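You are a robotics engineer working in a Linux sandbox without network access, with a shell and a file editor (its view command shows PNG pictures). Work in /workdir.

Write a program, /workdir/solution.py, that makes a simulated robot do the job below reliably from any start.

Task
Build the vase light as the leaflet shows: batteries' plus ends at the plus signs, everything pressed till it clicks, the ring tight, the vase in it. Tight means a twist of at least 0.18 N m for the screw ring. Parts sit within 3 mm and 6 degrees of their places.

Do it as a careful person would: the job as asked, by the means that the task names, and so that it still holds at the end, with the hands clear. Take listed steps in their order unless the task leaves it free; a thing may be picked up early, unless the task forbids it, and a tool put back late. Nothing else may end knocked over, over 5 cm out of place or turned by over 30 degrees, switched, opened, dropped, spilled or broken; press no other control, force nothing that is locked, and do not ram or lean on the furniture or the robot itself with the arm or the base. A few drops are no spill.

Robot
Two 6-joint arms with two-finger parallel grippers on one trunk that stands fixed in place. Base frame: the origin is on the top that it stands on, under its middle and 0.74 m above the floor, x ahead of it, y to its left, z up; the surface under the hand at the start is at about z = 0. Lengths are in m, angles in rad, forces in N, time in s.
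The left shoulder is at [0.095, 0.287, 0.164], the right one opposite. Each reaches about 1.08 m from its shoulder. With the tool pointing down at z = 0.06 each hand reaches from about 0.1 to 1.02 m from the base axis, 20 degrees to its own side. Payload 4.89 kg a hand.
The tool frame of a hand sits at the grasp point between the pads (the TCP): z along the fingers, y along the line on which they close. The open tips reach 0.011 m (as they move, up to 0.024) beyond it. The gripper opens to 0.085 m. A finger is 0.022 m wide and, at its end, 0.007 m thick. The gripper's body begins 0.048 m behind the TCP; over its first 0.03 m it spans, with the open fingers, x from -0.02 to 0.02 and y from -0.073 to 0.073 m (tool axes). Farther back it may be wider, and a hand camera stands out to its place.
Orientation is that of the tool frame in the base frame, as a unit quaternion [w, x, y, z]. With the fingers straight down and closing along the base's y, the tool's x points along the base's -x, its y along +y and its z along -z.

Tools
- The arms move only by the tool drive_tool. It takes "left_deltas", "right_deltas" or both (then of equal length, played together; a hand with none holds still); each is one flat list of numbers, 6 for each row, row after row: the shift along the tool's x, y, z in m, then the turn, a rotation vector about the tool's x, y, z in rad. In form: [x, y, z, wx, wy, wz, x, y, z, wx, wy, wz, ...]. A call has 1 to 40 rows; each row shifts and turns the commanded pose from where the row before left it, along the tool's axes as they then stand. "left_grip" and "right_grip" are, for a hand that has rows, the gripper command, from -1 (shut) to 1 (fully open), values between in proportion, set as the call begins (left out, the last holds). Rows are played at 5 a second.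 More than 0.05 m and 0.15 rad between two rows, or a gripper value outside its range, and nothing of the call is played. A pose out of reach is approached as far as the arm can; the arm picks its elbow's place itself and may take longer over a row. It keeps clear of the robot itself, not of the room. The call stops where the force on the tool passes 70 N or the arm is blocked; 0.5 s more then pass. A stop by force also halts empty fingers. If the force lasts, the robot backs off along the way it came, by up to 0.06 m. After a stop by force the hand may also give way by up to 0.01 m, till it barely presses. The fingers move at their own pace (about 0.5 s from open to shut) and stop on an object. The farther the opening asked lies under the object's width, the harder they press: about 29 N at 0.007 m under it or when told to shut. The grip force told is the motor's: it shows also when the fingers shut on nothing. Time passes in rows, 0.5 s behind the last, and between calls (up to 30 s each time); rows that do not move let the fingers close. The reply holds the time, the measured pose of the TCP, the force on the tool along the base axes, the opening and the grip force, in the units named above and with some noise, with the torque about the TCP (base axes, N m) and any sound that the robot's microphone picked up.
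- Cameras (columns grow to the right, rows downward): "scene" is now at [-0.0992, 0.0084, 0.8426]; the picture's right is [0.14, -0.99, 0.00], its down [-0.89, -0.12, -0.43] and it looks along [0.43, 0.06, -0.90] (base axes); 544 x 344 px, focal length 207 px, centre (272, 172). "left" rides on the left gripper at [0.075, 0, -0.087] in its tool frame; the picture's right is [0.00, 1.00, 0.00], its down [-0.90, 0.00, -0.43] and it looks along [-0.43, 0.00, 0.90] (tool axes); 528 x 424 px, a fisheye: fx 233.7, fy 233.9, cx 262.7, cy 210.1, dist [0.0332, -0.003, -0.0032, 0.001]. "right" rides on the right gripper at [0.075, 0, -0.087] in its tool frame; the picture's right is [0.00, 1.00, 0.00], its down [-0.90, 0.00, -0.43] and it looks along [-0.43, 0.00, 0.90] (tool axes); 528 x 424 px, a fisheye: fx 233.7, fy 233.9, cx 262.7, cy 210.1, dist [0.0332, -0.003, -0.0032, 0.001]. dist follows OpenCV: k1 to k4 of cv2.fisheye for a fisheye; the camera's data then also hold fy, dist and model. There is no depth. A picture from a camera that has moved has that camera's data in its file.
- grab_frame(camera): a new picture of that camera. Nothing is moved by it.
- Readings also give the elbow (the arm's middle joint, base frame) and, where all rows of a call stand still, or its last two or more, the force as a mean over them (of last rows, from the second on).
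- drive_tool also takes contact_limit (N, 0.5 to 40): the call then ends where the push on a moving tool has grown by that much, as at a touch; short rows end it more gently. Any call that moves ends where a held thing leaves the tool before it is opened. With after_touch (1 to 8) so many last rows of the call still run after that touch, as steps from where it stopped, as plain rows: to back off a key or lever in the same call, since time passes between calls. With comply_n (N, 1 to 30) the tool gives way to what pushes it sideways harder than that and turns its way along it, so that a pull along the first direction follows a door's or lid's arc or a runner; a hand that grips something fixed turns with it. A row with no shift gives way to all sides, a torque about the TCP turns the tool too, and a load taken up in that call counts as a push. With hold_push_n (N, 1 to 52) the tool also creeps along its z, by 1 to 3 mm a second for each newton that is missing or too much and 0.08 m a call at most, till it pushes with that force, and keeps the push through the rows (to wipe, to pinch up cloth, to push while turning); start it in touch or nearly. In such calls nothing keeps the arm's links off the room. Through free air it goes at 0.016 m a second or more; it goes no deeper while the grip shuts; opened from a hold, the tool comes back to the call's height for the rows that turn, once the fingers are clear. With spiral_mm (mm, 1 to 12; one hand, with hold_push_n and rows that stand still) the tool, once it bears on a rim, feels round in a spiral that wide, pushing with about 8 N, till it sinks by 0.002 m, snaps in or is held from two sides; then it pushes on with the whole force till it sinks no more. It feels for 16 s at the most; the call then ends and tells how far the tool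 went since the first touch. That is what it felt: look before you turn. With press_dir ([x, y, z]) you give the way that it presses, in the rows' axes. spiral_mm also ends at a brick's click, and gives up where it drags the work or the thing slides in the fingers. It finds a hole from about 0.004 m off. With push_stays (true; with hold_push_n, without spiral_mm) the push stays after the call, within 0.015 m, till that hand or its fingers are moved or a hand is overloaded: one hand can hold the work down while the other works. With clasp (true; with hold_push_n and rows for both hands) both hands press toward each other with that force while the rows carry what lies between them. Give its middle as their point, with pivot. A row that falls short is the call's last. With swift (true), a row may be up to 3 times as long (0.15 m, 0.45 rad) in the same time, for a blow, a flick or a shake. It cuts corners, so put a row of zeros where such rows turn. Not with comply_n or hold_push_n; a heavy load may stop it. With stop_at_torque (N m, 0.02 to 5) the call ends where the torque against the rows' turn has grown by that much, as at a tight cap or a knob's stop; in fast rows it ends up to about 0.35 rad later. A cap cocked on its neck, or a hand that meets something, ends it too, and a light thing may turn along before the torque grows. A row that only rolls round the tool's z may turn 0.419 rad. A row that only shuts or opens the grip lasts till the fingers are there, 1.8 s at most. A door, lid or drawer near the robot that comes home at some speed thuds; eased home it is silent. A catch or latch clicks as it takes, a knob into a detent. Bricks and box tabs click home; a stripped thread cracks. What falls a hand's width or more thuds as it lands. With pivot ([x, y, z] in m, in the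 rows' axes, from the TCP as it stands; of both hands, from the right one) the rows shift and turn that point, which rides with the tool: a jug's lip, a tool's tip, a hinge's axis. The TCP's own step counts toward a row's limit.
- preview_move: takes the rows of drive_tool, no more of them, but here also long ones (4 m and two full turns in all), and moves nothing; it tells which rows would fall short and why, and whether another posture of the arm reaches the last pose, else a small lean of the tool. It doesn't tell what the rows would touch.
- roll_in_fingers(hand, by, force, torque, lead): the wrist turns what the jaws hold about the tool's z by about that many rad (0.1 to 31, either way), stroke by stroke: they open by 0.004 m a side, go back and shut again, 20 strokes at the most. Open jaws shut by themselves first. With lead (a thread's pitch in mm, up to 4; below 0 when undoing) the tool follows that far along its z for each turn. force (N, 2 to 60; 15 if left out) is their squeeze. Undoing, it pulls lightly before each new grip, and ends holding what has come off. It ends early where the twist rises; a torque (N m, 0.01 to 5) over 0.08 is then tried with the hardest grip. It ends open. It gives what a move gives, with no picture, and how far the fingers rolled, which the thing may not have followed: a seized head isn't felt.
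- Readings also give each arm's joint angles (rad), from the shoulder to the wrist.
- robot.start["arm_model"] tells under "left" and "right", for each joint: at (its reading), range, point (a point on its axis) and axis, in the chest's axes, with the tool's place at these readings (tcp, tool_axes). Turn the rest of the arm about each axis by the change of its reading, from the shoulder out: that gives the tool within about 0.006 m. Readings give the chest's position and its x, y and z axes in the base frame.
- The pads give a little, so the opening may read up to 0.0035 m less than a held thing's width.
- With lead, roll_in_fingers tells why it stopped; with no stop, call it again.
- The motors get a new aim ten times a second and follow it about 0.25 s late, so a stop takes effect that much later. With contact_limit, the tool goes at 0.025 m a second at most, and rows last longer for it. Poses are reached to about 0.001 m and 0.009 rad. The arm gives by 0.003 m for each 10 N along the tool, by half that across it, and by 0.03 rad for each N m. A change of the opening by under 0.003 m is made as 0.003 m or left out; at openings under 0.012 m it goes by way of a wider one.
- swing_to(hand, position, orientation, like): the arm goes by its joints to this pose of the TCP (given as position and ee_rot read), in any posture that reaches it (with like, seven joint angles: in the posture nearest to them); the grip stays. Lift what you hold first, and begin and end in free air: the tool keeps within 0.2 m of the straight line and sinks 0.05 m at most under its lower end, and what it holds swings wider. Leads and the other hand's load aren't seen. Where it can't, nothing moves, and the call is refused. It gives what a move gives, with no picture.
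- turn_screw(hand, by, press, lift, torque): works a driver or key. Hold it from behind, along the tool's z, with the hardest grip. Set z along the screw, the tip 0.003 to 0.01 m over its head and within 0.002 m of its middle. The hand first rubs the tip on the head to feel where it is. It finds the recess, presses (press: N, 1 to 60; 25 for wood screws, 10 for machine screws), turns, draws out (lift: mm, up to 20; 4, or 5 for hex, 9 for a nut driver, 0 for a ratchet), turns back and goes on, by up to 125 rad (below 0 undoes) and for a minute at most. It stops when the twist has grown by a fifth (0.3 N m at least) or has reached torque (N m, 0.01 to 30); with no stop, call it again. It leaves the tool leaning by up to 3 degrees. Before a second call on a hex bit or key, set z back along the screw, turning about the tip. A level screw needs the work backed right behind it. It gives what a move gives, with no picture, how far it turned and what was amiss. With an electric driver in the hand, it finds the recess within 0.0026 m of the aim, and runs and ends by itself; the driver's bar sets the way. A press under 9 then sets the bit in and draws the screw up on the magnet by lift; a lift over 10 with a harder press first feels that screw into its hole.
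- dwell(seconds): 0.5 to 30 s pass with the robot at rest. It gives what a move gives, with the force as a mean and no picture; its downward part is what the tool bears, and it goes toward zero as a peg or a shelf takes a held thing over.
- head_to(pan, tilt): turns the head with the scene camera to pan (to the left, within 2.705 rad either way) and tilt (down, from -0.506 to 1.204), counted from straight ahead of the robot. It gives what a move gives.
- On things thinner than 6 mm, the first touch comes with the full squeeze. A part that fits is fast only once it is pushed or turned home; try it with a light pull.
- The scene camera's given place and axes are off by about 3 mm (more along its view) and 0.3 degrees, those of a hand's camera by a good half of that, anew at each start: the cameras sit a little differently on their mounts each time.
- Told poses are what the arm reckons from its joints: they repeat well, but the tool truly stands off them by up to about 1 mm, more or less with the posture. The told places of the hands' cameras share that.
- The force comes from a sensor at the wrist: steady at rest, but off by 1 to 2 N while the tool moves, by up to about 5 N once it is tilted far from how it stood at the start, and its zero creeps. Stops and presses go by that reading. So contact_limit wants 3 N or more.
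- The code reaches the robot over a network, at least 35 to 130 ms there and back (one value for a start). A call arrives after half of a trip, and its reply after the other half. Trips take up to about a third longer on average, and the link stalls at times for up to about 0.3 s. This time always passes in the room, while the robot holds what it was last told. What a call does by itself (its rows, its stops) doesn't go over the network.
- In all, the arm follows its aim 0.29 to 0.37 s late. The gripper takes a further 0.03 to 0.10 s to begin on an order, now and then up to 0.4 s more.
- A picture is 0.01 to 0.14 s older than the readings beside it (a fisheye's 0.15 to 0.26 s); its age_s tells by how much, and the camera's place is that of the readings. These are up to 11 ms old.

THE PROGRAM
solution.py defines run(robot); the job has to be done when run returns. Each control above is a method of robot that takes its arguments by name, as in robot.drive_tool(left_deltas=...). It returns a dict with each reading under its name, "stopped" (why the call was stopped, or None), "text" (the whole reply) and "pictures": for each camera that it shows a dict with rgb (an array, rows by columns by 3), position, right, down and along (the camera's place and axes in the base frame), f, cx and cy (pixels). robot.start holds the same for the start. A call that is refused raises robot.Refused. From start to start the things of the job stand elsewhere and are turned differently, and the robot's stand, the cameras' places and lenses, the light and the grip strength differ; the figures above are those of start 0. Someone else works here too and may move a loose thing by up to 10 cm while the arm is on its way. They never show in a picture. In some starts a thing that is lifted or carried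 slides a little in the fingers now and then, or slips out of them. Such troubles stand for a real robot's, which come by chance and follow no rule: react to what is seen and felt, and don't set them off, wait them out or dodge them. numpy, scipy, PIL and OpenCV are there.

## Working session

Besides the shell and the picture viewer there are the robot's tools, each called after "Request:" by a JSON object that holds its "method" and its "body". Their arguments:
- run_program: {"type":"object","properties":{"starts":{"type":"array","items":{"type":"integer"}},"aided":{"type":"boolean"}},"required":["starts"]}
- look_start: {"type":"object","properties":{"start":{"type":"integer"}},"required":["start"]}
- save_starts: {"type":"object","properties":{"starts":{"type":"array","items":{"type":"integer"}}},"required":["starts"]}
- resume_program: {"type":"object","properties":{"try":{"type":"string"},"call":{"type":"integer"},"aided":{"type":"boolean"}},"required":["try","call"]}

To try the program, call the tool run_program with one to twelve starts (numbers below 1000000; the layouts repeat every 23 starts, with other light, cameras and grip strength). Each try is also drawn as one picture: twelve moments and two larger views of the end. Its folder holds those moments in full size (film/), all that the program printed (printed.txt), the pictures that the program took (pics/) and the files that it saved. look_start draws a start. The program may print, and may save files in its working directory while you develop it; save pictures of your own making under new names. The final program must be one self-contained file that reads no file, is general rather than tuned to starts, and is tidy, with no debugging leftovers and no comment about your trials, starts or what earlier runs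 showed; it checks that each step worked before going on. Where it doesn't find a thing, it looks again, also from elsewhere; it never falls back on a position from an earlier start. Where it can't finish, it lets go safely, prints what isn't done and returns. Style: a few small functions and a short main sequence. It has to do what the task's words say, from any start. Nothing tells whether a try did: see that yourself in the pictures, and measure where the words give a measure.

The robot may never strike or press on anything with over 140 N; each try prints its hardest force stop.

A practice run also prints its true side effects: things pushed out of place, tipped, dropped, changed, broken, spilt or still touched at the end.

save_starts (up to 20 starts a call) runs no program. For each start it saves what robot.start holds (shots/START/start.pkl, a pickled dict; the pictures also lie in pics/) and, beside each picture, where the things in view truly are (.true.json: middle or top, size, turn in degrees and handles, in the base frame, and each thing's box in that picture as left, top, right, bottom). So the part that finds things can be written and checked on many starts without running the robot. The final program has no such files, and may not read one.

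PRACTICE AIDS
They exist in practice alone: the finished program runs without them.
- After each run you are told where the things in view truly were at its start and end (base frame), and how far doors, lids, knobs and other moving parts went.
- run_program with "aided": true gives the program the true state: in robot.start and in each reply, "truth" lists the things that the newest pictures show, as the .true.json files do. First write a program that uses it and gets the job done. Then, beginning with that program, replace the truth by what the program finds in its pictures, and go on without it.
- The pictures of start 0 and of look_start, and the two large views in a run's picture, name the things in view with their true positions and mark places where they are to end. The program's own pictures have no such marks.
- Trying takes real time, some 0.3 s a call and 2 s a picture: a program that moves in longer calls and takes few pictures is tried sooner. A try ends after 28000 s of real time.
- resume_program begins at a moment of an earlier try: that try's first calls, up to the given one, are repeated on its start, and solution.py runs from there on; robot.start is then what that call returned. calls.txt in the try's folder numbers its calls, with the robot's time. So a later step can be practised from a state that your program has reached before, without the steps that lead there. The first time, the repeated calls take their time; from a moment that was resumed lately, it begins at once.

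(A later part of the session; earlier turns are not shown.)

Request:
{"method": "run_program", "body": {"starts": [324,326,328,329,331,333,334,336,339,341,343,346], "aided": true}}

```text
start 324: the program ran to its end; ended at 659 s after 349 calls; force stops 0; side effects: none; picture: runs/046_start324/film.png
truly, at the start (base frame, m): walnut plinth middle [0.179, -0.071, 0.021], turned -161.0 degrees; diffuser cap middle [0.162, -0.364, 0.008], turned 15.0 degrees; orange bud vase middle [0.355, -0.116, 0.058], turned -180.0 degrees; battery middle [0.214, 0.216, 0.015], turned -82.0 degrees; battery middle [0.22, 0.172, 0.015], turned -82.0 degrees; battery cover middle [0.326, 0.136, 0.01], turned 167.0 degrees; lamp puck middle [0.33, -0.3, 0.012], turned -126.0 degrees; screw ring middle [0.314, -0.369, 0.016], turned -177.0 degrees; leaflet middle [0.559, -0.285, 0.133], turned -78.0 degrees
truly, at the end (base frame, m): walnut plinth middle [0.178, -0.07, 0.021], turned -162.0 degrees; diffuser cap middle [0.121, -0.1, 0.05], turned 14.0 degrees; orange bud vase middle [0.122, -0.101, 0.118], turned -147.0 degrees; battery cover middle [0.231, -0.066, 0.037], turned -162.0 degrees; screw ring middle [0.122, -0.1, 0.052], turned 45.0 degrees; dimmer knob middle [0.155, -0.04, 0.039], turned -23.0 degrees; cell holder middle [0.217, 0.195, 0.006], turned -82.0 degrees
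The vase light is built.

start 326: the program ran to its end; ended at 632 s after 353 calls; force stops 0; side effects: none; picture: runs/046_start326/film.png
truly, at the start (base frame, m): walnut plinth middle [0.248, -0.095, 0.021], turned -21.0 degrees; diffuser cap middle [0.414, -0.172, 0.008], turned 26.0 degrees; orange bud vase middle [0.393, -0.352, 0.058], turned 9.0 degrees; battery middle [0.217, 0.249, 0.015], turned -97.0 degrees; battery middle [0.212, 0.205, 0.015], turned -97.0 degrees; battery cover middle [0.2, 0.428, 0.01], turned -87.0 degrees; lamp puck middle [0.211, 0.053, 0.012], turned -147.0 degrees; screw ring middle [0.05, -0.129, 0.016], turned -169.0 degrees; dimmer knob middle [0.325, 0.402, 0.009], turned -62.0 degrees; leaflet middle [0.634, -0.122, 0.133], turned -99.0 degrees
truly, at the end (base frame, m): walnut plinth middle [0.248, -0.094, 0.021], turned -21.0 degrees; diffuser cap middle [0.31, -0.105, 0.049], turned 20.0 degrees; orange bud vase middle [0.311, -0.105, 0.118], turned 79.0 degrees; battery cover middle [0.204, -0.064, 0.037], turned -21.0 degrees; screw ring middle [0.31, -0.105, 0.052], turned 135.0 degrees; dimmer knob middle [0.246, -0.132, 0.039], turned -126.0 degrees; leaflet middle [0.634, -0.122, 0.133], turned -99.0 degrees
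The vase light is built.

start 328: the program ran to its end; ended at 826 s after 447 calls; force stops 0; side effects: none; picture: runs/046_start328/film.png
truly, at the start (base frame, m): walnut plinth middle [0.23, 0.377, 0.021], turned -138.0 degrees; diffuser cap middle [0.058, 0.299, 0.008], turned 121.0 degrees; orange bud vase middle [0.212, 0.018, 0.058], turned -68.0 degrees; battery middle [0.308, 0.66, 0.015], turned -75.0 degrees; battery middle [0.319, 0.617, 0.015], turned -75.0 degrees; battery cover middle [0.112, 0.628, 0.01], turned 14.0 degrees; lamp puck middle [0.244, 0.195, 0.012], turned -107.0 degrees; screw ring middle [0.086, 0.145, 0.016], turned 63.0 degrees; dimmer knob middle [0.171, 0.772, 0.009], turned -83.0 degrees; lantern roof middle [0.41, -0.27, 0.028], turned -90.0 degrees; cell holder middle [0.313, 0.64, 0.006], turned -75.0 degrees; corner post middle [0.285, -0.265, 0.054], turned -90.0 degrees; corner post middle [0.285, -0.315, 0.054], turned -90.0 degrees; corner post middle [0.285, -0.215, 0.054], turned -90.0 degrees; corner post middle [0.285, -0.165, 0.054], turned -90.0 degrees
truly, at the end (base frame, m): walnut plinth middle [0.228, 0.321, 0.021], turned -143.0 degrees; orange bud vase middle [0.186, 0.274, 0.118], turned -56.0 degrees; battery cover middle [0.277, 0.343, 0.037], turned 37.0 degrees; screw ring middle [0.185, 0.275, 0.052], turned -135.0 degrees; dimmer knob middle [0.197, 0.343, 0.039], turned -172.0 degrees
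The vase light is built.

start 329: the program ran to its end; ended at 718 s after 387 calls; force stops 0; side effects: none; picture: runs/046_start329/film.png
truly, at the start (base frame, m): walnut plinth middle [0.284, 0.398, 0.021], turned -58.0 degrees; diffuser cap middle [0.414, 0.176, 0.008], turned 105.0 degrees; orange bud vase middle [0.119, -0.05, 0.058], turned -54.0 degrees; battery middle [0.616, 0.537, 0.015], turned -129.0 degrees; battery middle [0.588, 0.503, 0.015], turned -129.0 degrees; battery cover middle [0.531, 0.331, 0.01], turned -31.0 degrees; lamp puck middle [0.276, 0.043, 0.012], turned 179.0 degrees; screw ring middle [0.112, 0.067, 0.016], turned -85.0 degrees; dimmer knob middle [0.41, 0.495, 0.009], turned 143.0 degrees; leaflet middle [0.506, 0.034, 0.133], turned -128.0 degrees; cell holder middle [0.603, 0.521, 0.006], turned -129.0 degrees
truly, at the end (base frame, m): walnut plinth middle [0.284, 0.355, 0.021], turned -68.0 degrees; diffuser cap middle [0.318, 0.301, 0.05], turned 121.0 degrees; orange bud vase middle [0.318, 0.301, 0.118], turned -122.0 degrees; battery cover middle [0.276, 0.407, 0.037], turned 111.0 degrees; screw ring middle [0.318, 0.301, 0.052], turned -82.0 degrees; dimmer knob middle [0.255, 0.33, 0.039], turned 58.0 degrees; leaflet middle [0.506, 0.034, 0.133], turned -128.0 degrees
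The vase light is built.

start 331: the program ran to its end; ended at 641 s after 351 calls; force stops 0; side effects: none; picture: runs/046_start331/film.png
truly, at the start (base frame, m): walnut plinth middle [0.36, 0.372, 0.021], turned 112.0 degrees; diffuser cap middle [0.263, 0.148, 0.008], turned -89.0 degrees; orange bud vase middle [0.107, 0.117, 0.058], turned 28.0 degrees; battery middle [0.562, 0.536, 0.015], turned -112.0 degrees; battery middle [0.546, 0.496, 0.015], turned -112.0 degrees; battery cover middle [0.291, 0.622, 0.01], turned -86.0 degrees; lamp puck middle [0.135, 0.264, 0.012], turned -41.0 degrees; screw ring middle [0.026, 0.252, 0.016], turned 161.0 degrees; dimmer knob middle [0.494, 0.424, 0.009], turned -66.0 degrees; leaflet middle [0.503, -0.033, 0.133], turned -140.0 degrees; cell holder middle [0.554, 0.517, 0.006], turned -112.0 degrees
truly, at the end (base frame, m): walnut plinth middle [0.361, 0.372, 0.021], turned 112.0 degrees; orange bud vase middle [0.326, 0.424, 0.118], turned 170.0 degrees; battery cover middle [0.369, 0.319, 0.037], turned 112.0 degrees; screw ring middle [0.326, 0.425, 0.052], turned 13.0 degrees; dimmer knob middle [0.39, 0.396, 0.039], turned 52.0 degrees; leaflet middle [0.503, -0.033, 0.133], turned -140.0 degrees; cell holder middle [0.554, 0.517, 0.006], turned -112.0 degrees
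The vase light is built.

start 333: the program ran to its end; ended at 748 s after 401 calls; force stops 0; side effects: none; picture: runs/046_start333/film.png
truly, at the start (base frame, m): walnut plinth middle [0.183, -0.095, 0.021], turned 29.0 degrees; diffuser cap middle [0.353, -0.071, 0.008], turned 121.0 degrees; orange bud vase middle [0.356, -0.31, 0.058], turned 142.0 degrees; battery middle [0.357, 0.225, 0.015], turned -86.0 degrees; battery middle [0.36, 0.181, 0.015], turned -86.0 degrees; battery cover middle [0.196, 0.269, 0.01], turned -11.0 degrees; lamp puck middle [0.413, -0.187, 0.012], turned -125.0 degrees; screw ring middle [0.245, -0.477, 0.016], turned -128.0 degrees; dimmer knob middle [0.461, 0.063, 0.009], turned -80.0 degrees; leaflet middle [0.605, -0.226, 0.133], turned -91.0 degrees; cell holder middle [0.358, 0.204, 0.006], turned -86.0 degrees
truly, at the end (base frame, m): walnut plinth middle [0.181, -0.092, 0.021], turned 25.0 degrees; orange bud vase middle [0.232, -0.055, 0.118], turned -103.0 degrees; battery cover middle [0.129, -0.104, 0.037], turned -155.0 degrees; screw ring middle [0.232, -0.055, 0.052], turned -97.0 degrees; dimmer knob middle [0.207, -0.12, 0.039], turned -127.0 degrees; cell holder middle [0.358, 0.204, 0.006], turned -86.0 degrees
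The vase light is built.

start 334: the program ran to its end; ended at 539 s after 326 calls; force stops 0; side effects: none; picture: runs/046_start334/film.png
truly, at the start (base frame, m): walnut plinth middle [0.23, -0.274, 0.021], turned -4.0 degrees; diffuser cap middle [0.287, -0.483, 0.008], turned 149.0 degrees; orange bud vase middle [0.411, -0.393, 0.058], turned 126.0 degrees; battery middle [0.069, 0.192, 0.015], turned -37.0 degrees; battery middle [0.104, 0.165, 0.015], turned -37.0 degrees; battery cover middle [0.163, -0.047, 0.01], turned -120.0 degrees; lamp puck middle [0.452, -0.241, 0.012], turned 20.0 degrees; screw ring middle [0.441, -0.484, 0.016], turned 127.0 degrees; leaflet middle [0.538, -0.012, 0.133], turned -38.0 degrees; dome nut middle [0.543, -0.603, 0.009], turned -45.0 degrees; dome nut middle [0.582, -0.641, 0.009], turned -45.0 degrees
truly, at the end (base frame, m): walnut plinth middle [0.23, -0.262, 0.021], turned -15.0 degrees; diffuser cap middle [0.293, -0.267, 0.05], turned 129.0 degrees; orange bud vase middle [0.293, -0.266, 0.118], turned 111.0 degrees; battery cover middle [0.183, -0.237, 0.037], turned 165.0 degrees; screw ring middle [0.293, -0.267, 0.052], turned -167.0 degrees; dimmer knob middle [0.232, -0.3, 0.039], turned 120.0 degrees; leaflet middle [0.538, -0.012, 0.133], turned -38.0 degrees
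The vase light is built.

start 336: the program ran to its end; ended at 604 s after 341 calls; force stops 0; side effects: none; picture: runs/046_start336/film.png
truly, at the start (base frame, m): walnut plinth middle [0.347, 0.206, 0.021], turned -135.0 degrees; diffuser cap middle [0.203, 0.133, 0.008], turned -125.0 degrees; orange bud vase middle [0.071, 0.115, 0.058], turned 80.0 degrees; battery middle [0.668, 0.399, 0.015], turned -100.0 degrees; battery middle [0.66, 0.356, 0.015], turned -100.0 degrees; battery cover middle [0.257, 0.394, 0.01], turned 81.0 degrees; lamp puck middle [0.122, 0.02, 0.012], turned -137.0 degrees; screw ring middle [0.186, 0.31, 0.016], turned 128.0 degrees; dimmer knob middle [0.53, 0.596, 0.009], turned -16.0 degrees; leaflet middle [0.483, 0.002, 0.133], turned -140.0 degrees; cell holder middle [0.664, 0.379, 0.006], turned -100.0 degrees
truly, at the end (base frame, m): walnut plinth middle [0.346, 0.206, 0.021], turned -136.0 degrees; orange bud vase middle [0.311, 0.154, 0.118], turned 125.0 degrees; battery cover middle [0.392, 0.234, 0.037], turned 45.0 degrees; screw ring middle [0.311, 0.154, 0.052], turned 26.0 degrees; dimmer knob middle [0.313, 0.224, 0.039], turned -59.0 degrees; leaflet middle [0.483, 0.002, 0.133], turned -140.0 degrees
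The vase light is built.

start 339: the program ran to its end; ended at 540 s after 272 calls; force stops 0; side effects: none; picture: runs/046_start339/film.png
truly, at the start (base frame, m): walnut plinth middle [0.3, 0.429, 0.021], turned -95.0 degrees; diffuser cap middle [0.253, 0.23, 0.008], turned -14.0 degrees; orange bud vase middle [0.231, 0.102, 0.058], turned 38.0 degrees; battery middle [0.633, 0.516, 0.015], turned -141.0 degrees; battery middle [0.598, 0.489, 0.015], turned -141.0 degrees; battery cover middle [0.528, 0.612, 0.01], turned -14.0 degrees; lamp puck middle [0.126, 0.043, 0.012], turned 116.0 degrees; screw ring middle [0.152, 0.184, 0.016], turned 21.0 degrees; dimmer knob middle [0.657, 0.64, 0.009], turned -123.0 degrees; leaflet middle [0.521, 0.032, 0.133], turned -117.0 degrees
truly, at the end (base frame, m): walnut plinth middle [0.32, 0.399, 0.021], turned -89.0 degrees; orange bud vase middle [0.333, 0.336, 0.118], turned -6.0 degrees; battery cover middle [0.332, 0.451, 0.037], turned -90.0 degrees; screw ring middle [0.333, 0.337, 0.052], turned -78.0 degrees; dimmer knob middle [0.284, 0.387, 0.039], turned 76.0 degrees; leaflet middle [0.521, 0.032, 0.133], turned -117.0 degrees
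The vase light is built.

start 341: the program ran to its end; ended at 752 s after 406 calls; force stops 0; side effects: none; picture: runs/046_start341/film.png
truly, at the start (base frame, m): walnut plinth middle [0.208, 0.08, 0.021], turned 113.0 degrees; diffuser cap middle [0.239, -0.114, 0.008], turned 129.0 degrees; orange bud vase middle [0.42, -0.279, 0.058], turned 139.0 degrees; battery middle [0.467, 0.266, 0.015], turned -101.0 degrees; battery middle [0.459, 0.223, 0.015], turned -101.0 degrees; battery cover middle [0.273, 0.355, 0.01], turned 169.0 degrees; lamp puck middle [0.314, -0.152, 0.012], turned -64.0 degrees; screw ring middle [0.273, -0.344, 0.016], turned -76.0 degrees; dimmer knob middle [0.173, 0.267, 0.009], turned 1.0 degrees; leaflet middle [0.623, -0.159, 0.133], turned -88.0 degrees; cell holder middle [0.463, 0.246, 0.006], turned -101.0 degrees
truly, at the end (base frame, m): walnut plinth middle [0.206, 0.081, 0.021], turned 113.0 degrees; diffuser cap middle [0.172, 0.135, 0.05], turned 0.0 degrees; orange bud vase middle [0.171, 0.134, 0.118], turned -153.0 degrees; battery cover middle [0.215, 0.029, 0.037], turned 112.0 degrees; screw ring middle [0.171, 0.134, 0.052], turned 172.0 degrees; dimmer knob middle [0.235, 0.106, 0.039], turned -157.0 degrees; cell holder middle [0.463, 0.246, 0.006], turned -101.0 degrees
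The vase light is built.

start 343: the program ran to its end; ended at 963 s after 509 calls; force stops 0; side effects: none; picture: runs/046_start343/film.png
truly, at the start (base frame, m): walnut plinth middle [0.343, 0.579, 0.021], turned 46.0 degrees; diffuser cap middle [0.308, 0.068, 0.008], turned 81.0 degrees; orange bud vase middle [0.273, 0.3, 0.058], turned -77.0 degrees; battery middle [0.237, 0.775, 0.015], turned -87.0 degrees; battery middle [0.239, 0.731, 0.015], turned -87.0 degrees; battery cover middle [0.345, 0.891, 0.01], turned -117.0 degrees; lamp puck middle [0.248, 0.411, 0.012], turned -176.0 degrees; screw ring middle [0.085, 0.281, 0.016], turned 2.0 degrees; dimmer knob middle [0.142, 0.739, 0.009], turned 91.0 degrees; corner post middle [0.285, -0.065, 0.054], turned -90.0 degrees; corner post middle [0.285, -0.115, 0.054], turned -90.0 degrees; corner post middle [0.285, -0.165, 0.054], turned -90.0 degrees; cell holder middle [0.238, 0.754, 0.006], turned -87.0 degrees; dome nut middle [0.208, -0.06, 0.009], turned -90.0 degrees; post holder middle [0.285, -0.14, 0.012], turned -90.0 degrees; lantern roof middle [0.41, -0.17, 0.028], turned -90.0 degrees
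truly, at the end (base frame, m): walnut plinth middle [0.332, 0.593, 0.021], turned 72.0 degrees; orange bud vase middle [0.341, 0.656, 0.118], turned -65.0 degrees; battery cover middle [0.304, 0.548, 0.037], turned -108.0 degrees; screw ring middle [0.341, 0.656, 0.052], turned 151.0 degrees; dimmer knob middle [0.37, 0.593, 0.039], turned -74.0 degrees; corner post middle [0.285, -0.065, 0.054], turned -90.0 degrees; corner post middle [0.285, -0.115, 0.054], turned -90.0 degrees; corner post middle [0.285, -0.165, 0.054], turned -90.0 degrees; corner post middle [0.285, -0.215, 0.054], turned -90.0 degrees; post holder middle [0.285, -0.14, 0.012], turned -90.0 degrees; lantern roof middle [0.41, -0.17, 0.028], turned -90.0 degrees; cell holder middle [0.238, 0.754, 0.006], turned -87.0 degrees; dome nut middle [0.208, -0.06, 0.009], turned -90.0 degrees; dome nut middle [0.208, -0.115, 0.009], turned -90.0 degrees; dome nut middle [0.208, -0.17, 0.009], turned -90.0 degrees; dome nut middle [0.208, -0.225, 0.009], turned -90.0 degrees
The vase light is built.

start 346: the program ran to its end; ended at 333 s after 177 calls; force stops 2, the hardest at 76 N; side effects: none; picture: runs/046_start346/film.png
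truly, at the start (base frame, m): walnut plinth middle [0.231, -0.169, 0.021], turned -40.0 degrees; diffuser cap middle [0.407, -0.24, 0.008], turned -170.0 degrees; orange bud vase middle [0.47, -0.402, 0.058], turned -171.0 degrees; battery middle [0.047, 0.104, 0.015], turned -54.0 degrees; battery middle [0.073, 0.069, 0.015], turned -54.0 degrees; battery cover middle [0.044, -0.232, 0.01], turned -5.0 degrees; lamp puck middle [0.379, -0.161, 0.012], turned -82.0 degrees; screw ring middle [0.277, -0.471, 0.016], turned -165.0 degrees; dimmer knob middle [0.189, 0.034, 0.009], turned 0.0 degrees; leaflet middle [0.505, 0.012, 0.133], turned -37.0 degrees; corner post middle [0.601, -0.552, 0.054], turned -45.0 degrees; corner post middle [0.636, -0.587, 0.054], turned -45.0 degrees; dome nut middle [0.543, -0.603, 0.009], turned -45.0 degrees; corner post middle [0.672, -0.622, 0.054], turned -45.0 degrees; dome nut middle [0.582, -0.641, 0.009], turned -45.0 degrees; post holder middle [0.654, -0.605, 0.012], turned -45.0 degrees
truly, at the end (base frame, m): walnut plinth middle [0.318, -0.093, 0.042], turned -50.0 degrees; diffuser cap middle [0.407, -0.24, 0.008], turned -170.0 degrees; orange bud vase middle [0.47, -0.402, 0.058], turned -171.0 degrees; battery cover middle [0.298, -0.049, 0.069], turned -50.0 degrees; lamp puck middle [0.275, -0.071, 0.016], turned -79.0 degrees; screw ring middle [0.277, -0.471, 0.016], turned -165.0 degrees; dimmer knob middle [0.169, 0.087, 0.009], turned 12.0 degrees; leaflet middle [0.528, 0.034, 0.133], turned -44.0 degrees; cell holder middle [0.059, 0.088, 0.006], turned -54.0 degrees
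Not in place: lamp puck, diffuser cap, screw ring, dimmer knob, vase
```

```bash
cd /workdir; grep -E "^[a-zA-Z ]*: " runs/046_start346/log.txt | head -80; wc -l src/*.py
```

```text
DROP:  lamp puck [ 0.31 -0.18  0.2 ]
lamp puck: the lamp puck is not in the fingers
lamp puck: the lamp puck has fallen over
form: puck 1->1 0.59 yaw 86 z33 true 90 off 95
form: puck 1->1 0.56 yaw 1 z32 true 90 off 101
lamp puck: the lamp puck is not in the fingers
lamp puck: the lamp puck has fallen over
lamp puck: the lamp puck has fallen over
form: puck 1->1 0.58 yaw 6 z30 true 90 off 102
form: puck 1->1 0.53 yaw -2 z30 true 90 off 103
lamp puck: the left hand did not arrive
lamp puck: something is in the way under the lamp puck
lamp puck: something is in the way under the lamp puck
lamp puck: the left hand did not arrive
lamp puck: the left hand did not arrive
lamp puck: the left hand did not arrive
lamp puck: the left hand did not arrive
letting go: the left hand did not arrive
letting go: the left hand did not arrive
Not in place: lamp puck, diffuser cap, screw ring, dimmer knob, vase
   72 src/a_head.py
   81 src/b_kit.py
   96 src/c_body.py
  372 src/d_see.py
  231 src/e_room.py
  266 src/f_arm.py
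  461 src/g_job.py
 1579 total
```

```bash
cd /workdir; cat src/g_job.py
```

```text
# ---------------------------------------------------------------------------- choosing grips and places

def best_of(merit):
    """The index of the best merit, or of one nearly as good, so that a second try differs from the first."""
    return np.unravel_index(np.argmax(merit + RANDOM.uniform(0, 0.5, merit.shape)), merit.shape)


def grips(part, lean=0.0, yaw=0.0):
    """Poses of the TCP in the part's frame; with a yaw of a quarter turn, the fingers span the handle's length."""
    count = 24 if part.handle[0] == part.handle[1] else 2
    return pose(*part.grip_at, yaw) @ spins(count) @ pose(z=-0.016, pitch=lean) @ pose(z=0.016) @ TOOL_DOWN


def rate_picks(arm, part, place, tools, least=0.002):
    blocks = arm.room.blocks(without=[part, PLINTH] if place[2, 3] > ON_PLINTH else [part])
    return arm.rate(approach(place @ tools), blocks, part.opening_for(tools[0]), least=least)


def rate_seats(arm, part, plinth, tools):
    """How well each grip suits the arm at the part's seat, once the parts that come before it are fitted."""
    before = STEPS[:STEPS.index(part)]
    blocks = arm.room.blocks(without=[PLINTH] + [form for other in [*before, part] for form in other.forms])
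    blocks += [other.block(other.on(plinth)) for other in before
               if other.kind != "battery" and other.seat[:2] != part.seat[:2]]
    merit = arm.rate(approach(part.on(plinth) @ tools), blocks, part.width_in(tools[0]) + 0.012)
    if part == RING and len(tools) > 1:     # it needs room for a stroke
        return np.min([np.roll(merit, k) for k in range(6)], 0)
    return merit


def can_finish(arms, plinth):
    """Whether, with the plinth at this pose, some hand gets at the place of each part that is still to come."""
    return all(any(np.isfinite(rate_seats(arm, part, plinth, grips(part))).any() for arm in arms)
               for part in STEPS if part not in arms[0].room.fitted)


def direct_grip(arms, part, place, plinth):
    """The arm and the grip that can both take the part from this place and seat it, or None."""
    seats = np.array([rate_seats(arm, part, plinth, grips(part)) for arm in arms])
    merit = np.array([rate_picks(arm, part, place, grips(part)) for arm in arms])
    merit += seats if part.kind == "battery" else seats.max(1, keepdims=True)
    which, grip = best_of(merit)
    return (arms[which], grips(part)[grip]) if np.isfinite(merit).any() else None


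def best_grip(arms, part, place, tools):
    """The arm, and the one of these grips, that best take the part from this place; or None."""
    merit = np.array([rate_picks(arm, part, place, tools) for arm in arms])
    which, grip = best_of(merit)
    return (arms[which], tools[grip]) if np.isfinite(merit).any() else None


def is_in_bay(part, place):
    return part.kind == "battery" and place[2, 3] > ON_PLINTH


def any_grip(arms, part, place):
    """The arm and the most upright grip that can take the part, if need be with the pads' edges; or None."""
    widest = 0.02 if is_in_bay(part, place) else 0.07
    for aside, lean, yaw in product((0, 0.008), (0, 0.2, 0.35, 0.5), (0, np.pi / 2)):
        tools = np.concatenate([grips(part, a * lean, yaw) @ pose(b * aside) for a in (-1, 1) for b in (-1, 1)])
        plan = part.width_in(tools[0]) < widest and best_grip(arms, part, place, tools)
        if plan:
            return plan
    return None


def free_spot(arm, suits=lambda spot: True):
    """A bare place on the table, near to where the load stood, where the hand can set it down and that suits."""
    part = arm.load
    for margin in (0.04, 0.015):
        points = RANDOM.permutation(arm.room.bare_spots(np.hypot(*part.size[:2]) / 2 + margin))[:1500]
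        spots = [pose(*point, RANDOM.uniform(-np.pi, np.pi)) for point in points]
        for spot in sorted(spots, key=lambda spot: apart(spot, arm.taken_from)):
            if rate_picks(arm, part, spot, inv(arm.held)[None], margin / 2 - 0.005)[0] > -2 and suits(spot):
                return spot
    raise Trouble(f"there is no free place for the {part.name}")


def plan_shift(arms):
    """An arm, a grip and a short, free slide of the plinth after which all parts can be seated."""
    room = arms[0].room
    start = room.places[PLINTH]
    slides = RANDOM.normal(0, [0.08, 0.08, 0.7], (1500, 3))
    sizes = norm(slides * [1, 1, 0.06], axis=1)
    for x, y, yaw in slides[np.argsort(sizes)][np.sort(sizes) > 0.03]:
        way, nearly = line(start, start @ pose(x, y, yaw=yaw)), start @ pose(0.6 * x, 0.6 * y, yaw=0.6 * yaw)
        if room.can_slide(way) and can_finish(arms, way[-1]) and can_finish(arms, nearly):
            merit = np.min([[rate_picks(arm, PLINTH, at, grips(PLINTH)) for arm in arms] for at in (start, *way)], 0)
            if np.isfinite(merit).any():
                which, grip = best_of(merit)
                return arms[which], grips(PLINTH)[grip], way[-1]
    raise Trouble("the plinth stands where the hands can't work on it")


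# ---------------------------------------------------------------------------- taking and putting down

def lookouts(arm, goal, opening):
    """Two poses, in the goal's frame, to look at it from: where there is room, with the camera nearly over it."""
    for height in (HOVER, NEAR):
        aside = 0.04 - (height + 0.055) * max(goal[2, 0], 0)
        offsets = np.array([pose(-share * aside, 0, -height) for share in (1, 0.5, 0)])
        room = arm.clearance(joints_at(arm.hand, goal @ offsets), arm.room.blocks(), opening, arm.load)
        yield offsets[np.argmax(room >= min(0.008, room[-1] - 0.001))]


def home_in(arm, thing, goal, merit, opening=None):
    """Comes down to just short of goal(), looking at the thing twice; False if it is gone or merit() rules it out."""
    planned = goal()
    high, low = lookouts(arm, planned, opening or arm.opening)

    def is_there(closely):
        return (arm.room.locate(arm, thing, closely)
                and norm(step_between(planned, goal()) * [1, 1, 1, 0.1, 0.1, 0.1]) < 0.025)

    arm.travel([planned @ high, planned @ low, *approach(planned)], opening)
    if is_there(closely=False) and np.isfinite(merit()).any():
        arm.move(goal() @ low)
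        if is_there(closely=True):
            arm.move(backed(goal(), NEAR))
            return True
        arm.move(planned @ high)
    return False


def come_over(arm, part, grip):
    """Brings the open fingers over the part; False if it is not as it was."""
    places = arm.room.places
    return home_in(arm, part, goal=lambda: places[part] @ grip, opening=part.opening_for(grip),
                   merit=lambda: rate_picks(arm, part, places[part], grip[None]))


def grasp(arm, part, grip):
    """Feels its way down beside the part and shuts the fingers on it."""
    room, place = arm.room, arm.room.places[part]
    if is_in_bay(part, place):      # there is little room beside it, so each try takes it at another point
        grip = grip @ pose(RANDOM.uniform(-0.01, 0.01))
        arm.drive(opening=part.width_in(grip) + 0.006, rest=1)
    goal, uneven = place @ grip, room.is_perched(part) or place[2, 3] > ON_PLINTH
    arm.settle(backed(goal, FEEL_FROM))
    touched = arm.lower(goal, goal[:3, 2])
    if step_between(arm.tool, goal)[2] > (0.012 if uneven else 0.003) + 0.013 * norm(goal[:2, 2]):
        arm.bar(goal)
        tips = [arm.tool @ pose(0, side * (arm.opening / 2 + 0.004), FINGERTIPS) for side in (-1, 1)]
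        room.snags += [(tip, (0.01, 0.002, 0.002), 0.0) for tip in tips if touched]
        raise Trouble(f"the fingers don't get down beside the {part.name}")
    if uneven and touched:
        arm.drive([backed(arm.aim, 0.002)])
        grip = backed(grip, step_between(arm.tool, goal)[2])
    arm.drive(opening=0.0, rest=1)
    arm.opening = max(arm.read("gripper_width"), 0.012) if uneven else part.width_in(grip)
    arm.load, arm.held, arm.taken_from = part, inv(grip), room.places.pop(part)
    arm.check_grip()
    room.snags, room.jammed = [], None


def take(arm, part, grip):
    """Grips the part; False if it is not as it was."""
    is_there = come_over(arm, part, grip)
    if is_there:
        grasp(arm, part, grip)
    return is_there


def release(arm, rise):
    part = arm.load
    arm.room.places[part] = arm.tool @ arm.held
    arm.load = None
    arm.drive(opening=arm.opening + (0.006 if part.kind == "battery" else 0.012), rest=1)
    arm.move(backed(arm.aim, rise))


def set_down(arm, spot):
    goal = spot @ inv(arm.held)
    arm.travel(approach(goal))
    arm.move(pose(z=FEEL_FROM) @ goal)
    arm.lower(pose(z=-0.012 - arm.slid()) @ goal, -UP)
    arm.check_grip()
    if arm.tool[2, 3] > goal[2, 3] + 0.012 + arm.slid():
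        arm.room.snags.append(arm.load.block(spot))
        raise Trouble(f"something is in the way under the {arm.load.name}")
    arm.held = inv(arm.tool) @ frame((arm.tool @ arm.held)[:3, 3] * [1, 1, 0], spot[:3, :3])
    release(arm, HOVER)
    if LEANING_COVER in arm.room.places:
        arm.room.lost(LEANING_COVER, spot)


def shift_plinth(arms):
    arm, grip, goal = plan_shift(arms)
    if take(arm, PLINTH, grip):
        arm.drive(line(arm.aim, goal @ inv(arm.held), 0.012), rest=2)
        if RING in arm.room.fitted:     # it is held by the ring, which may have come loose
            tighten(arm)
        release(arm, HOVER)
        arm.room.locate(arm, PLINTH)


def reach_for(arms, part):
    """An arm and a grip for the part. If there is none, what stands next to it is moved and it is looked for anew."""
    room = arms[0].room
    place = room.places[part]
    plan = any_grip(arms, part, place)
    if plan:
        return plan
    plans = [(any_grip(arms, other, near), other) for other, near in room.places.items()
             if other not in (part, PLINTH) and apart(near, place) < 0.09]
    for (arm, grip), other in [plan for plan in plans if plan[0]][:1]:
        if take(arm, other, grip):
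            arm.move(backed(arm.aim, HOVER))
            set_down(arm, free_spot(arm))
    room.lost(part, place)
    raise Trouble(f"no hand gets at the {part.name}")


def slanted_grip(arms, part, place):
    """The arm and the grip that can take a fallen part so as to put it down a quarter turn farther up; or None."""
    tools = [grips(part, lean)[:1 if part.tipped == 1 else None] for lean in (0.75, 0.85, 0.95)]
    return best_grip(arms, part, place, np.concatenate(tools))


def turn_up(arms, part):
    """Looks closely at a fallen part and turns it up by a quarter turn; if there is no room, lays it elsewhere."""
    places = arms[0].room.places
    arm, grip = reach_for(arms, part)
    if not come_over(arm, part, grip):
        return
    slanted = not arm.room.is_perched(part) and slanted_grip(arms, part, places[part])
    if slanted:
        arm.move(backed(arm.aim, HOVER - NEAR))
        arm, grip = slanted
        arm.travel(approach(places[part] @ grip), part.opening_for(grip))
    grasp(arm, part, grip)
    arm.move(backed(arm.aim, HOVER))
    if slanted:
        arm.load = LEANING_COVER if part.kind == "cover" else part.forms[part.tipped - 1]
        arm.held = arm.held @ pose(yaw=np.arctan2(-grip[0, 1], grip[1, 1])) @ turned_up(part, arm.load)
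    set_down(arm, free_spot(arm, lambda spot: arm.load.tipped < 1 or slanted_grip(arms, arm.load, spot)))


def fetch(arms, part):
    """Ends with the part in a hand that can seat it; what stands awkwardly is first moved."""
    room = arms[0].room
    for _ in range(8):
        place, plinth = room.search(arms, part), room.search(arms, PLINTH)
        if not can_finish(arms, plinth):
            shift_plinth(arms)
            continue
        plan = place[2, 3] < ON_PLINTH and not room.is_perched(part) and direct_grip(arms, part, place, plinth)
        arm, grip = plan or reach_for(arms, part)
        if take(arm, part, grip):
            arm.move(backed(arm.aim, HOVER))
            if plan:
                return arm
            set_down(arm, free_spot(arm, lambda spot: direct_grip(arms, part, spot, plinth)))
    raise Trouble(f"the {part.name} could not be picked up")


# ---------------------------------------------------------------------------- screwing the ring on

def roll_range(arm):
    """How far the hand can roll back and ahead where it stands."""
    angles = np.linspace(-6, 6, 121)
    joints = joints_at(arm.hand, arm.aim) - np.outer(angles, np.eye(6)[5])
    room = arm.clearance(joints, arm.room.blocks(without=[PLINTH]), arm.opening + 0.012, other=arm.other.spheres()[0])
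    blocked = angles[room < min(0.001, room[60] - 0.002)]
    return blocked[blocked < 0].max(initial=-6) + 0.1, blocked[blocked > 0].min(initial=6) - 0.1


def run_down(arm):
    """Turns the ring, which stands on its thread, stroke by stroke till it meets its stop; False if it meets none."""
    start, turned, angle = arm.aim, 0.0, 0.0
    first, last = roll_range(arm)

    def turn_to(goal, pace, press, **options):
        stroke = np.linspace(angle, goal, int(abs(goal - angle) / pace) + 2)[1:]
        sunk = np.minimum(turned + np.maximum(stroke - angle, 0), THREAD_ANGLE) * THREAD_PITCH / (2 * np.pi)
        stopped = arm.drive([start @ pose(z=z + press, yaw=a) for a, z in zip(stroke, sunk)], **options)
        return joints_at(arm.hand, start)[5] - joints_at(arm.hand, arm.aim)[5], stopped

    for _ in range(40):
        if angle > last - 0.3:
            arm.drive(opening=RING.handle[0] + 0.012, rest=1)
            angle, _ = turn_to(first, 0.4, 0)
            arm.drive(opening=0.0, rest=1)
            arm.opening = RING.handle[0]
            arm.check_grip()
        quick = THREAD_ANGLE - 1.3 - turned
        goal, pace = (min(last, angle + quick), 0.3) if quick > 0.3 else (last, 0.08)
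        now, stopped = turn_to(goal, pace, 0.0015, stop_at_torque=0.12)
        turned, angle = turned + now - angle, now
        print("ring", round(turned, 2), round(angle, 2), arm.read("moment"), arm.read("contact_force"))  # DEBUG
        if stopped and (last - angle > 0.3 or turned > THREAD_ANGLE + 4):
            return True
        if turned > THREAD_ANGLE + 6:
            break
    return False


def tighten(arm):
    """Twists the ring in small steps, bearing down on it so that the plinth stays; tells whether it is tight."""
    arm.drive([backed(arm.aim, -0.005)], rest=2)
    for _ in range(7):
        arm.drive([arm.aim @ pose(yaw=0.04)], rest=2)
        print("tighten", arm.read("moment"), arm.read("contact_force"))  # DEBUG
        if arm.read("moment")[2] > 0.32:
            break
    twist = arm.read("moment")[2]
    print(f"The ring bears a twist of {twist:.2f} N m.")
    arm.drive([backed(arm.aim, 0.005)])
    return twist > 0.25


# ---------------------------------------------------------------------------- fitting

def over_seat(arm, part, tools, opening=None):
    """Comes to just over the part's seat, with one of the poses tools() in the part's frame; gives the pose at home."""
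    room = arm.room
    for _ in range(4):
        plinth = room.search([arm], PLINTH)
        merit = rate_seats(arm, part, plinth, tools())
        if np.isinf(merit).all():
            break
        if part == RING:    # rolled back, for a long first stroke
            merit += 3 * np.nan_to_num(joints_at(arm.hand, part.on(plinth) @ tools())[:, 5])
        best, = best_of(merit)

        def home():
            return part.on(room.places[PLINTH]) @ tools()[best]

        if home_in(arm, PLINTH, home, lambda: rate_seats(arm, part, room.places[PLINTH], tools())[best], opening):
            return home()
    raise Trouble(f"the {arm.hand} hand can't get over the place of the {part.name}")


def seat(arm):
    """Puts the load in its place and presses it in; tells whether it is home."""
    room, part = arm.room, arm.load
    turns = spins(24 if part.is_round else 2 if part == COVER else 1)
    home = over_seat(arm, part, lambda: turns @ inv(arm.held))
    arm.settle(backed(home, FEEL_FROM))
    arm.clicked = False
    touched = arm.feel(FEEL_FROM + 0.006 + arm.slid(), 5, 0.002)
    print(part.name, "touch", (step_between(arm.tool, home)[:3] * 1000).round(1), touched)  # DEBUG
    if touched and not arm.clicked and (part.clicks or step_between(arm.tool, home)[2] > part.rests + 0.002):
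        arm.feel(step_between(arm.tool, home)[2] + 0.012, 22 if part.clicks else 6 if part == VASE else 12, 0.0012)
        print(part.name, "pressed", (step_between(arm.tool, home)[:3] * 1000).round(1), arm.clicked)  # DEBUG
    arm.check_grip()
    high = step_between(arm.tool, home)[2]
    if not (arm.clicked or touched and -0.005 - arm.slid() < high < part.rests + 0.004):
        raise Trouble(f"the {part.name} does not go in")
    if part.clicks and not arm.clicked:
        if not room.locate(arm, PLINTH) or apart(part.on(room.places[PLINTH]), home @ arm.held) > 0.004:
            raise Trouble(f"the {part.name} is not over its place")
    return finish(arm, arm.clicked or not part.clicks)


def finish(arm, is_home):
    """Lets go of a part that is in its place, after screwing it tight if it is the ring."""
    part = arm.load
    if part == RING:
        is_home = any(run_down(arm) and tighten(arm) for _ in range(2))
    release(arm, HOVER)
    if part == VASE and not arm.room.shows_vase(arm):
        arm.room.lost(VASE, arm.room.places[VASE])
        return False
    return is_home


def press_home(arms, part):
    """Presses a part that lies in its place with the shut fingertips; tells whether it is home."""
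    tips = pose(z=part.size[2] + FINGERTIPS - part.grip_at[2]) @ grips(part)
    arm = max(arms, key=lambda arm: rate_seats(arm, part, arm.room.places[PLINTH], tips).max())
    home = over_seat(arm, part, lambda: tips, 0.0)
    arm.settle(backed(home, part.rests + 0.008))
    arm.clicked = False
    touched = arm.feel(part.rests + 0.023, 30, 0.0012)
    high = step_between(arm.tool, home)[2]
    print(part.name, "fingertips: ", round(high * 1000, 1), arm.clicked)  # DEBUG
    arm.move(backed(home, HOVER))
    is_home = arm.clicked or touched and abs(high) < 0.002
    arm.room.jammed = None if is_home else part
    return is_home


def fit_once(arms, part):
    """One try at a part, from wherever it is; tells whether it is home."""
    room = arms[0].room
    for _ in range(6):
        if room.form_of(part).tipped:
            turn_up(arms, room.form_of(part))
    room.search(arms, PLINTH)
    place = room.search(arms, part)
    if not room.is_in_seat(part) or part == room.jammed:
        return seat(fetch(arms, part))
    if part == RING:
        arm, grip = direct_grip(arms, part, place, room.places[PLINTH]) or reach_for(arms, part)
        return take(arm, part, grip) and finish(arm, False)
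    return not part.clicks or press_home(arms, part)


def back_off(arms):
    for arm in arms:
        if arm.aim[2, 3] < 0.13 and not arm.load and arm.read("grasp_force") > 5 and arm.read("gripper_width") > 0.003:
            arm.drive(opening=min(arm.read("gripper_width") + 0.008, OPEN), rest=1)
        if arm.load == PLINTH:
            release(arm, HOVER)
        arm.rise(0.2)


def put_back(arms):
    for arm in arms:
        if arm.load:
            set_down(arm, free_spot(arm))


def fit(arms, part, tried):
    room = arms[0].room
    if tried % 4 == 3:      # what was ruled out gets another chance
        room.snags.clear()
        room.barred.clear()
    back_off(arms)
    put_back(arms)
    if not fit_once(arms, part):
        raise Trouble("it is not home")
    room.places.pop(part, None)
    room.fitted.append(part)


def let_go(arms, tried):
    """Empties the hands, on a free place if there is one, else on what is under them."""
    back_off(arms)
    for arm in arms:
        if arm.load and tried > 1:
            arm.lower(pose(z=-arm.aim[2, 3]) @ arm.aim, -UP)
            release(arm, HOVER)
    put_back(arms)


def works(name, step, tries=12):
    """Repeats a step till it runs without trouble; tells whether it did."""
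    for tried in range(tries):
        try:
            step(tried)
            return True
        except Exception as trouble:
            print(f"{name}: {trouble}")
            if not isinstance(trouble, Trouble): import traceback; print(traceback.format_exc())  # DEBUG
    return False


def run(robot):
    room = Room(robot)
    room.arms = arms = [Arm(robot, hand, room) for hand in SIDE]
    arms[0].other, arms[1].other = arms[1], arms[0]
    if works("survey", room.survey) and all(works(part.name, partial(fit, arms, part)) for part in STEPS):
        print("The vase light is built.")
    else:
        works("letting go", partial(let_go, arms), 4)
        print("Not in place:", ", ".join(part.name for part in STEPS if part not in room.fitted))
```

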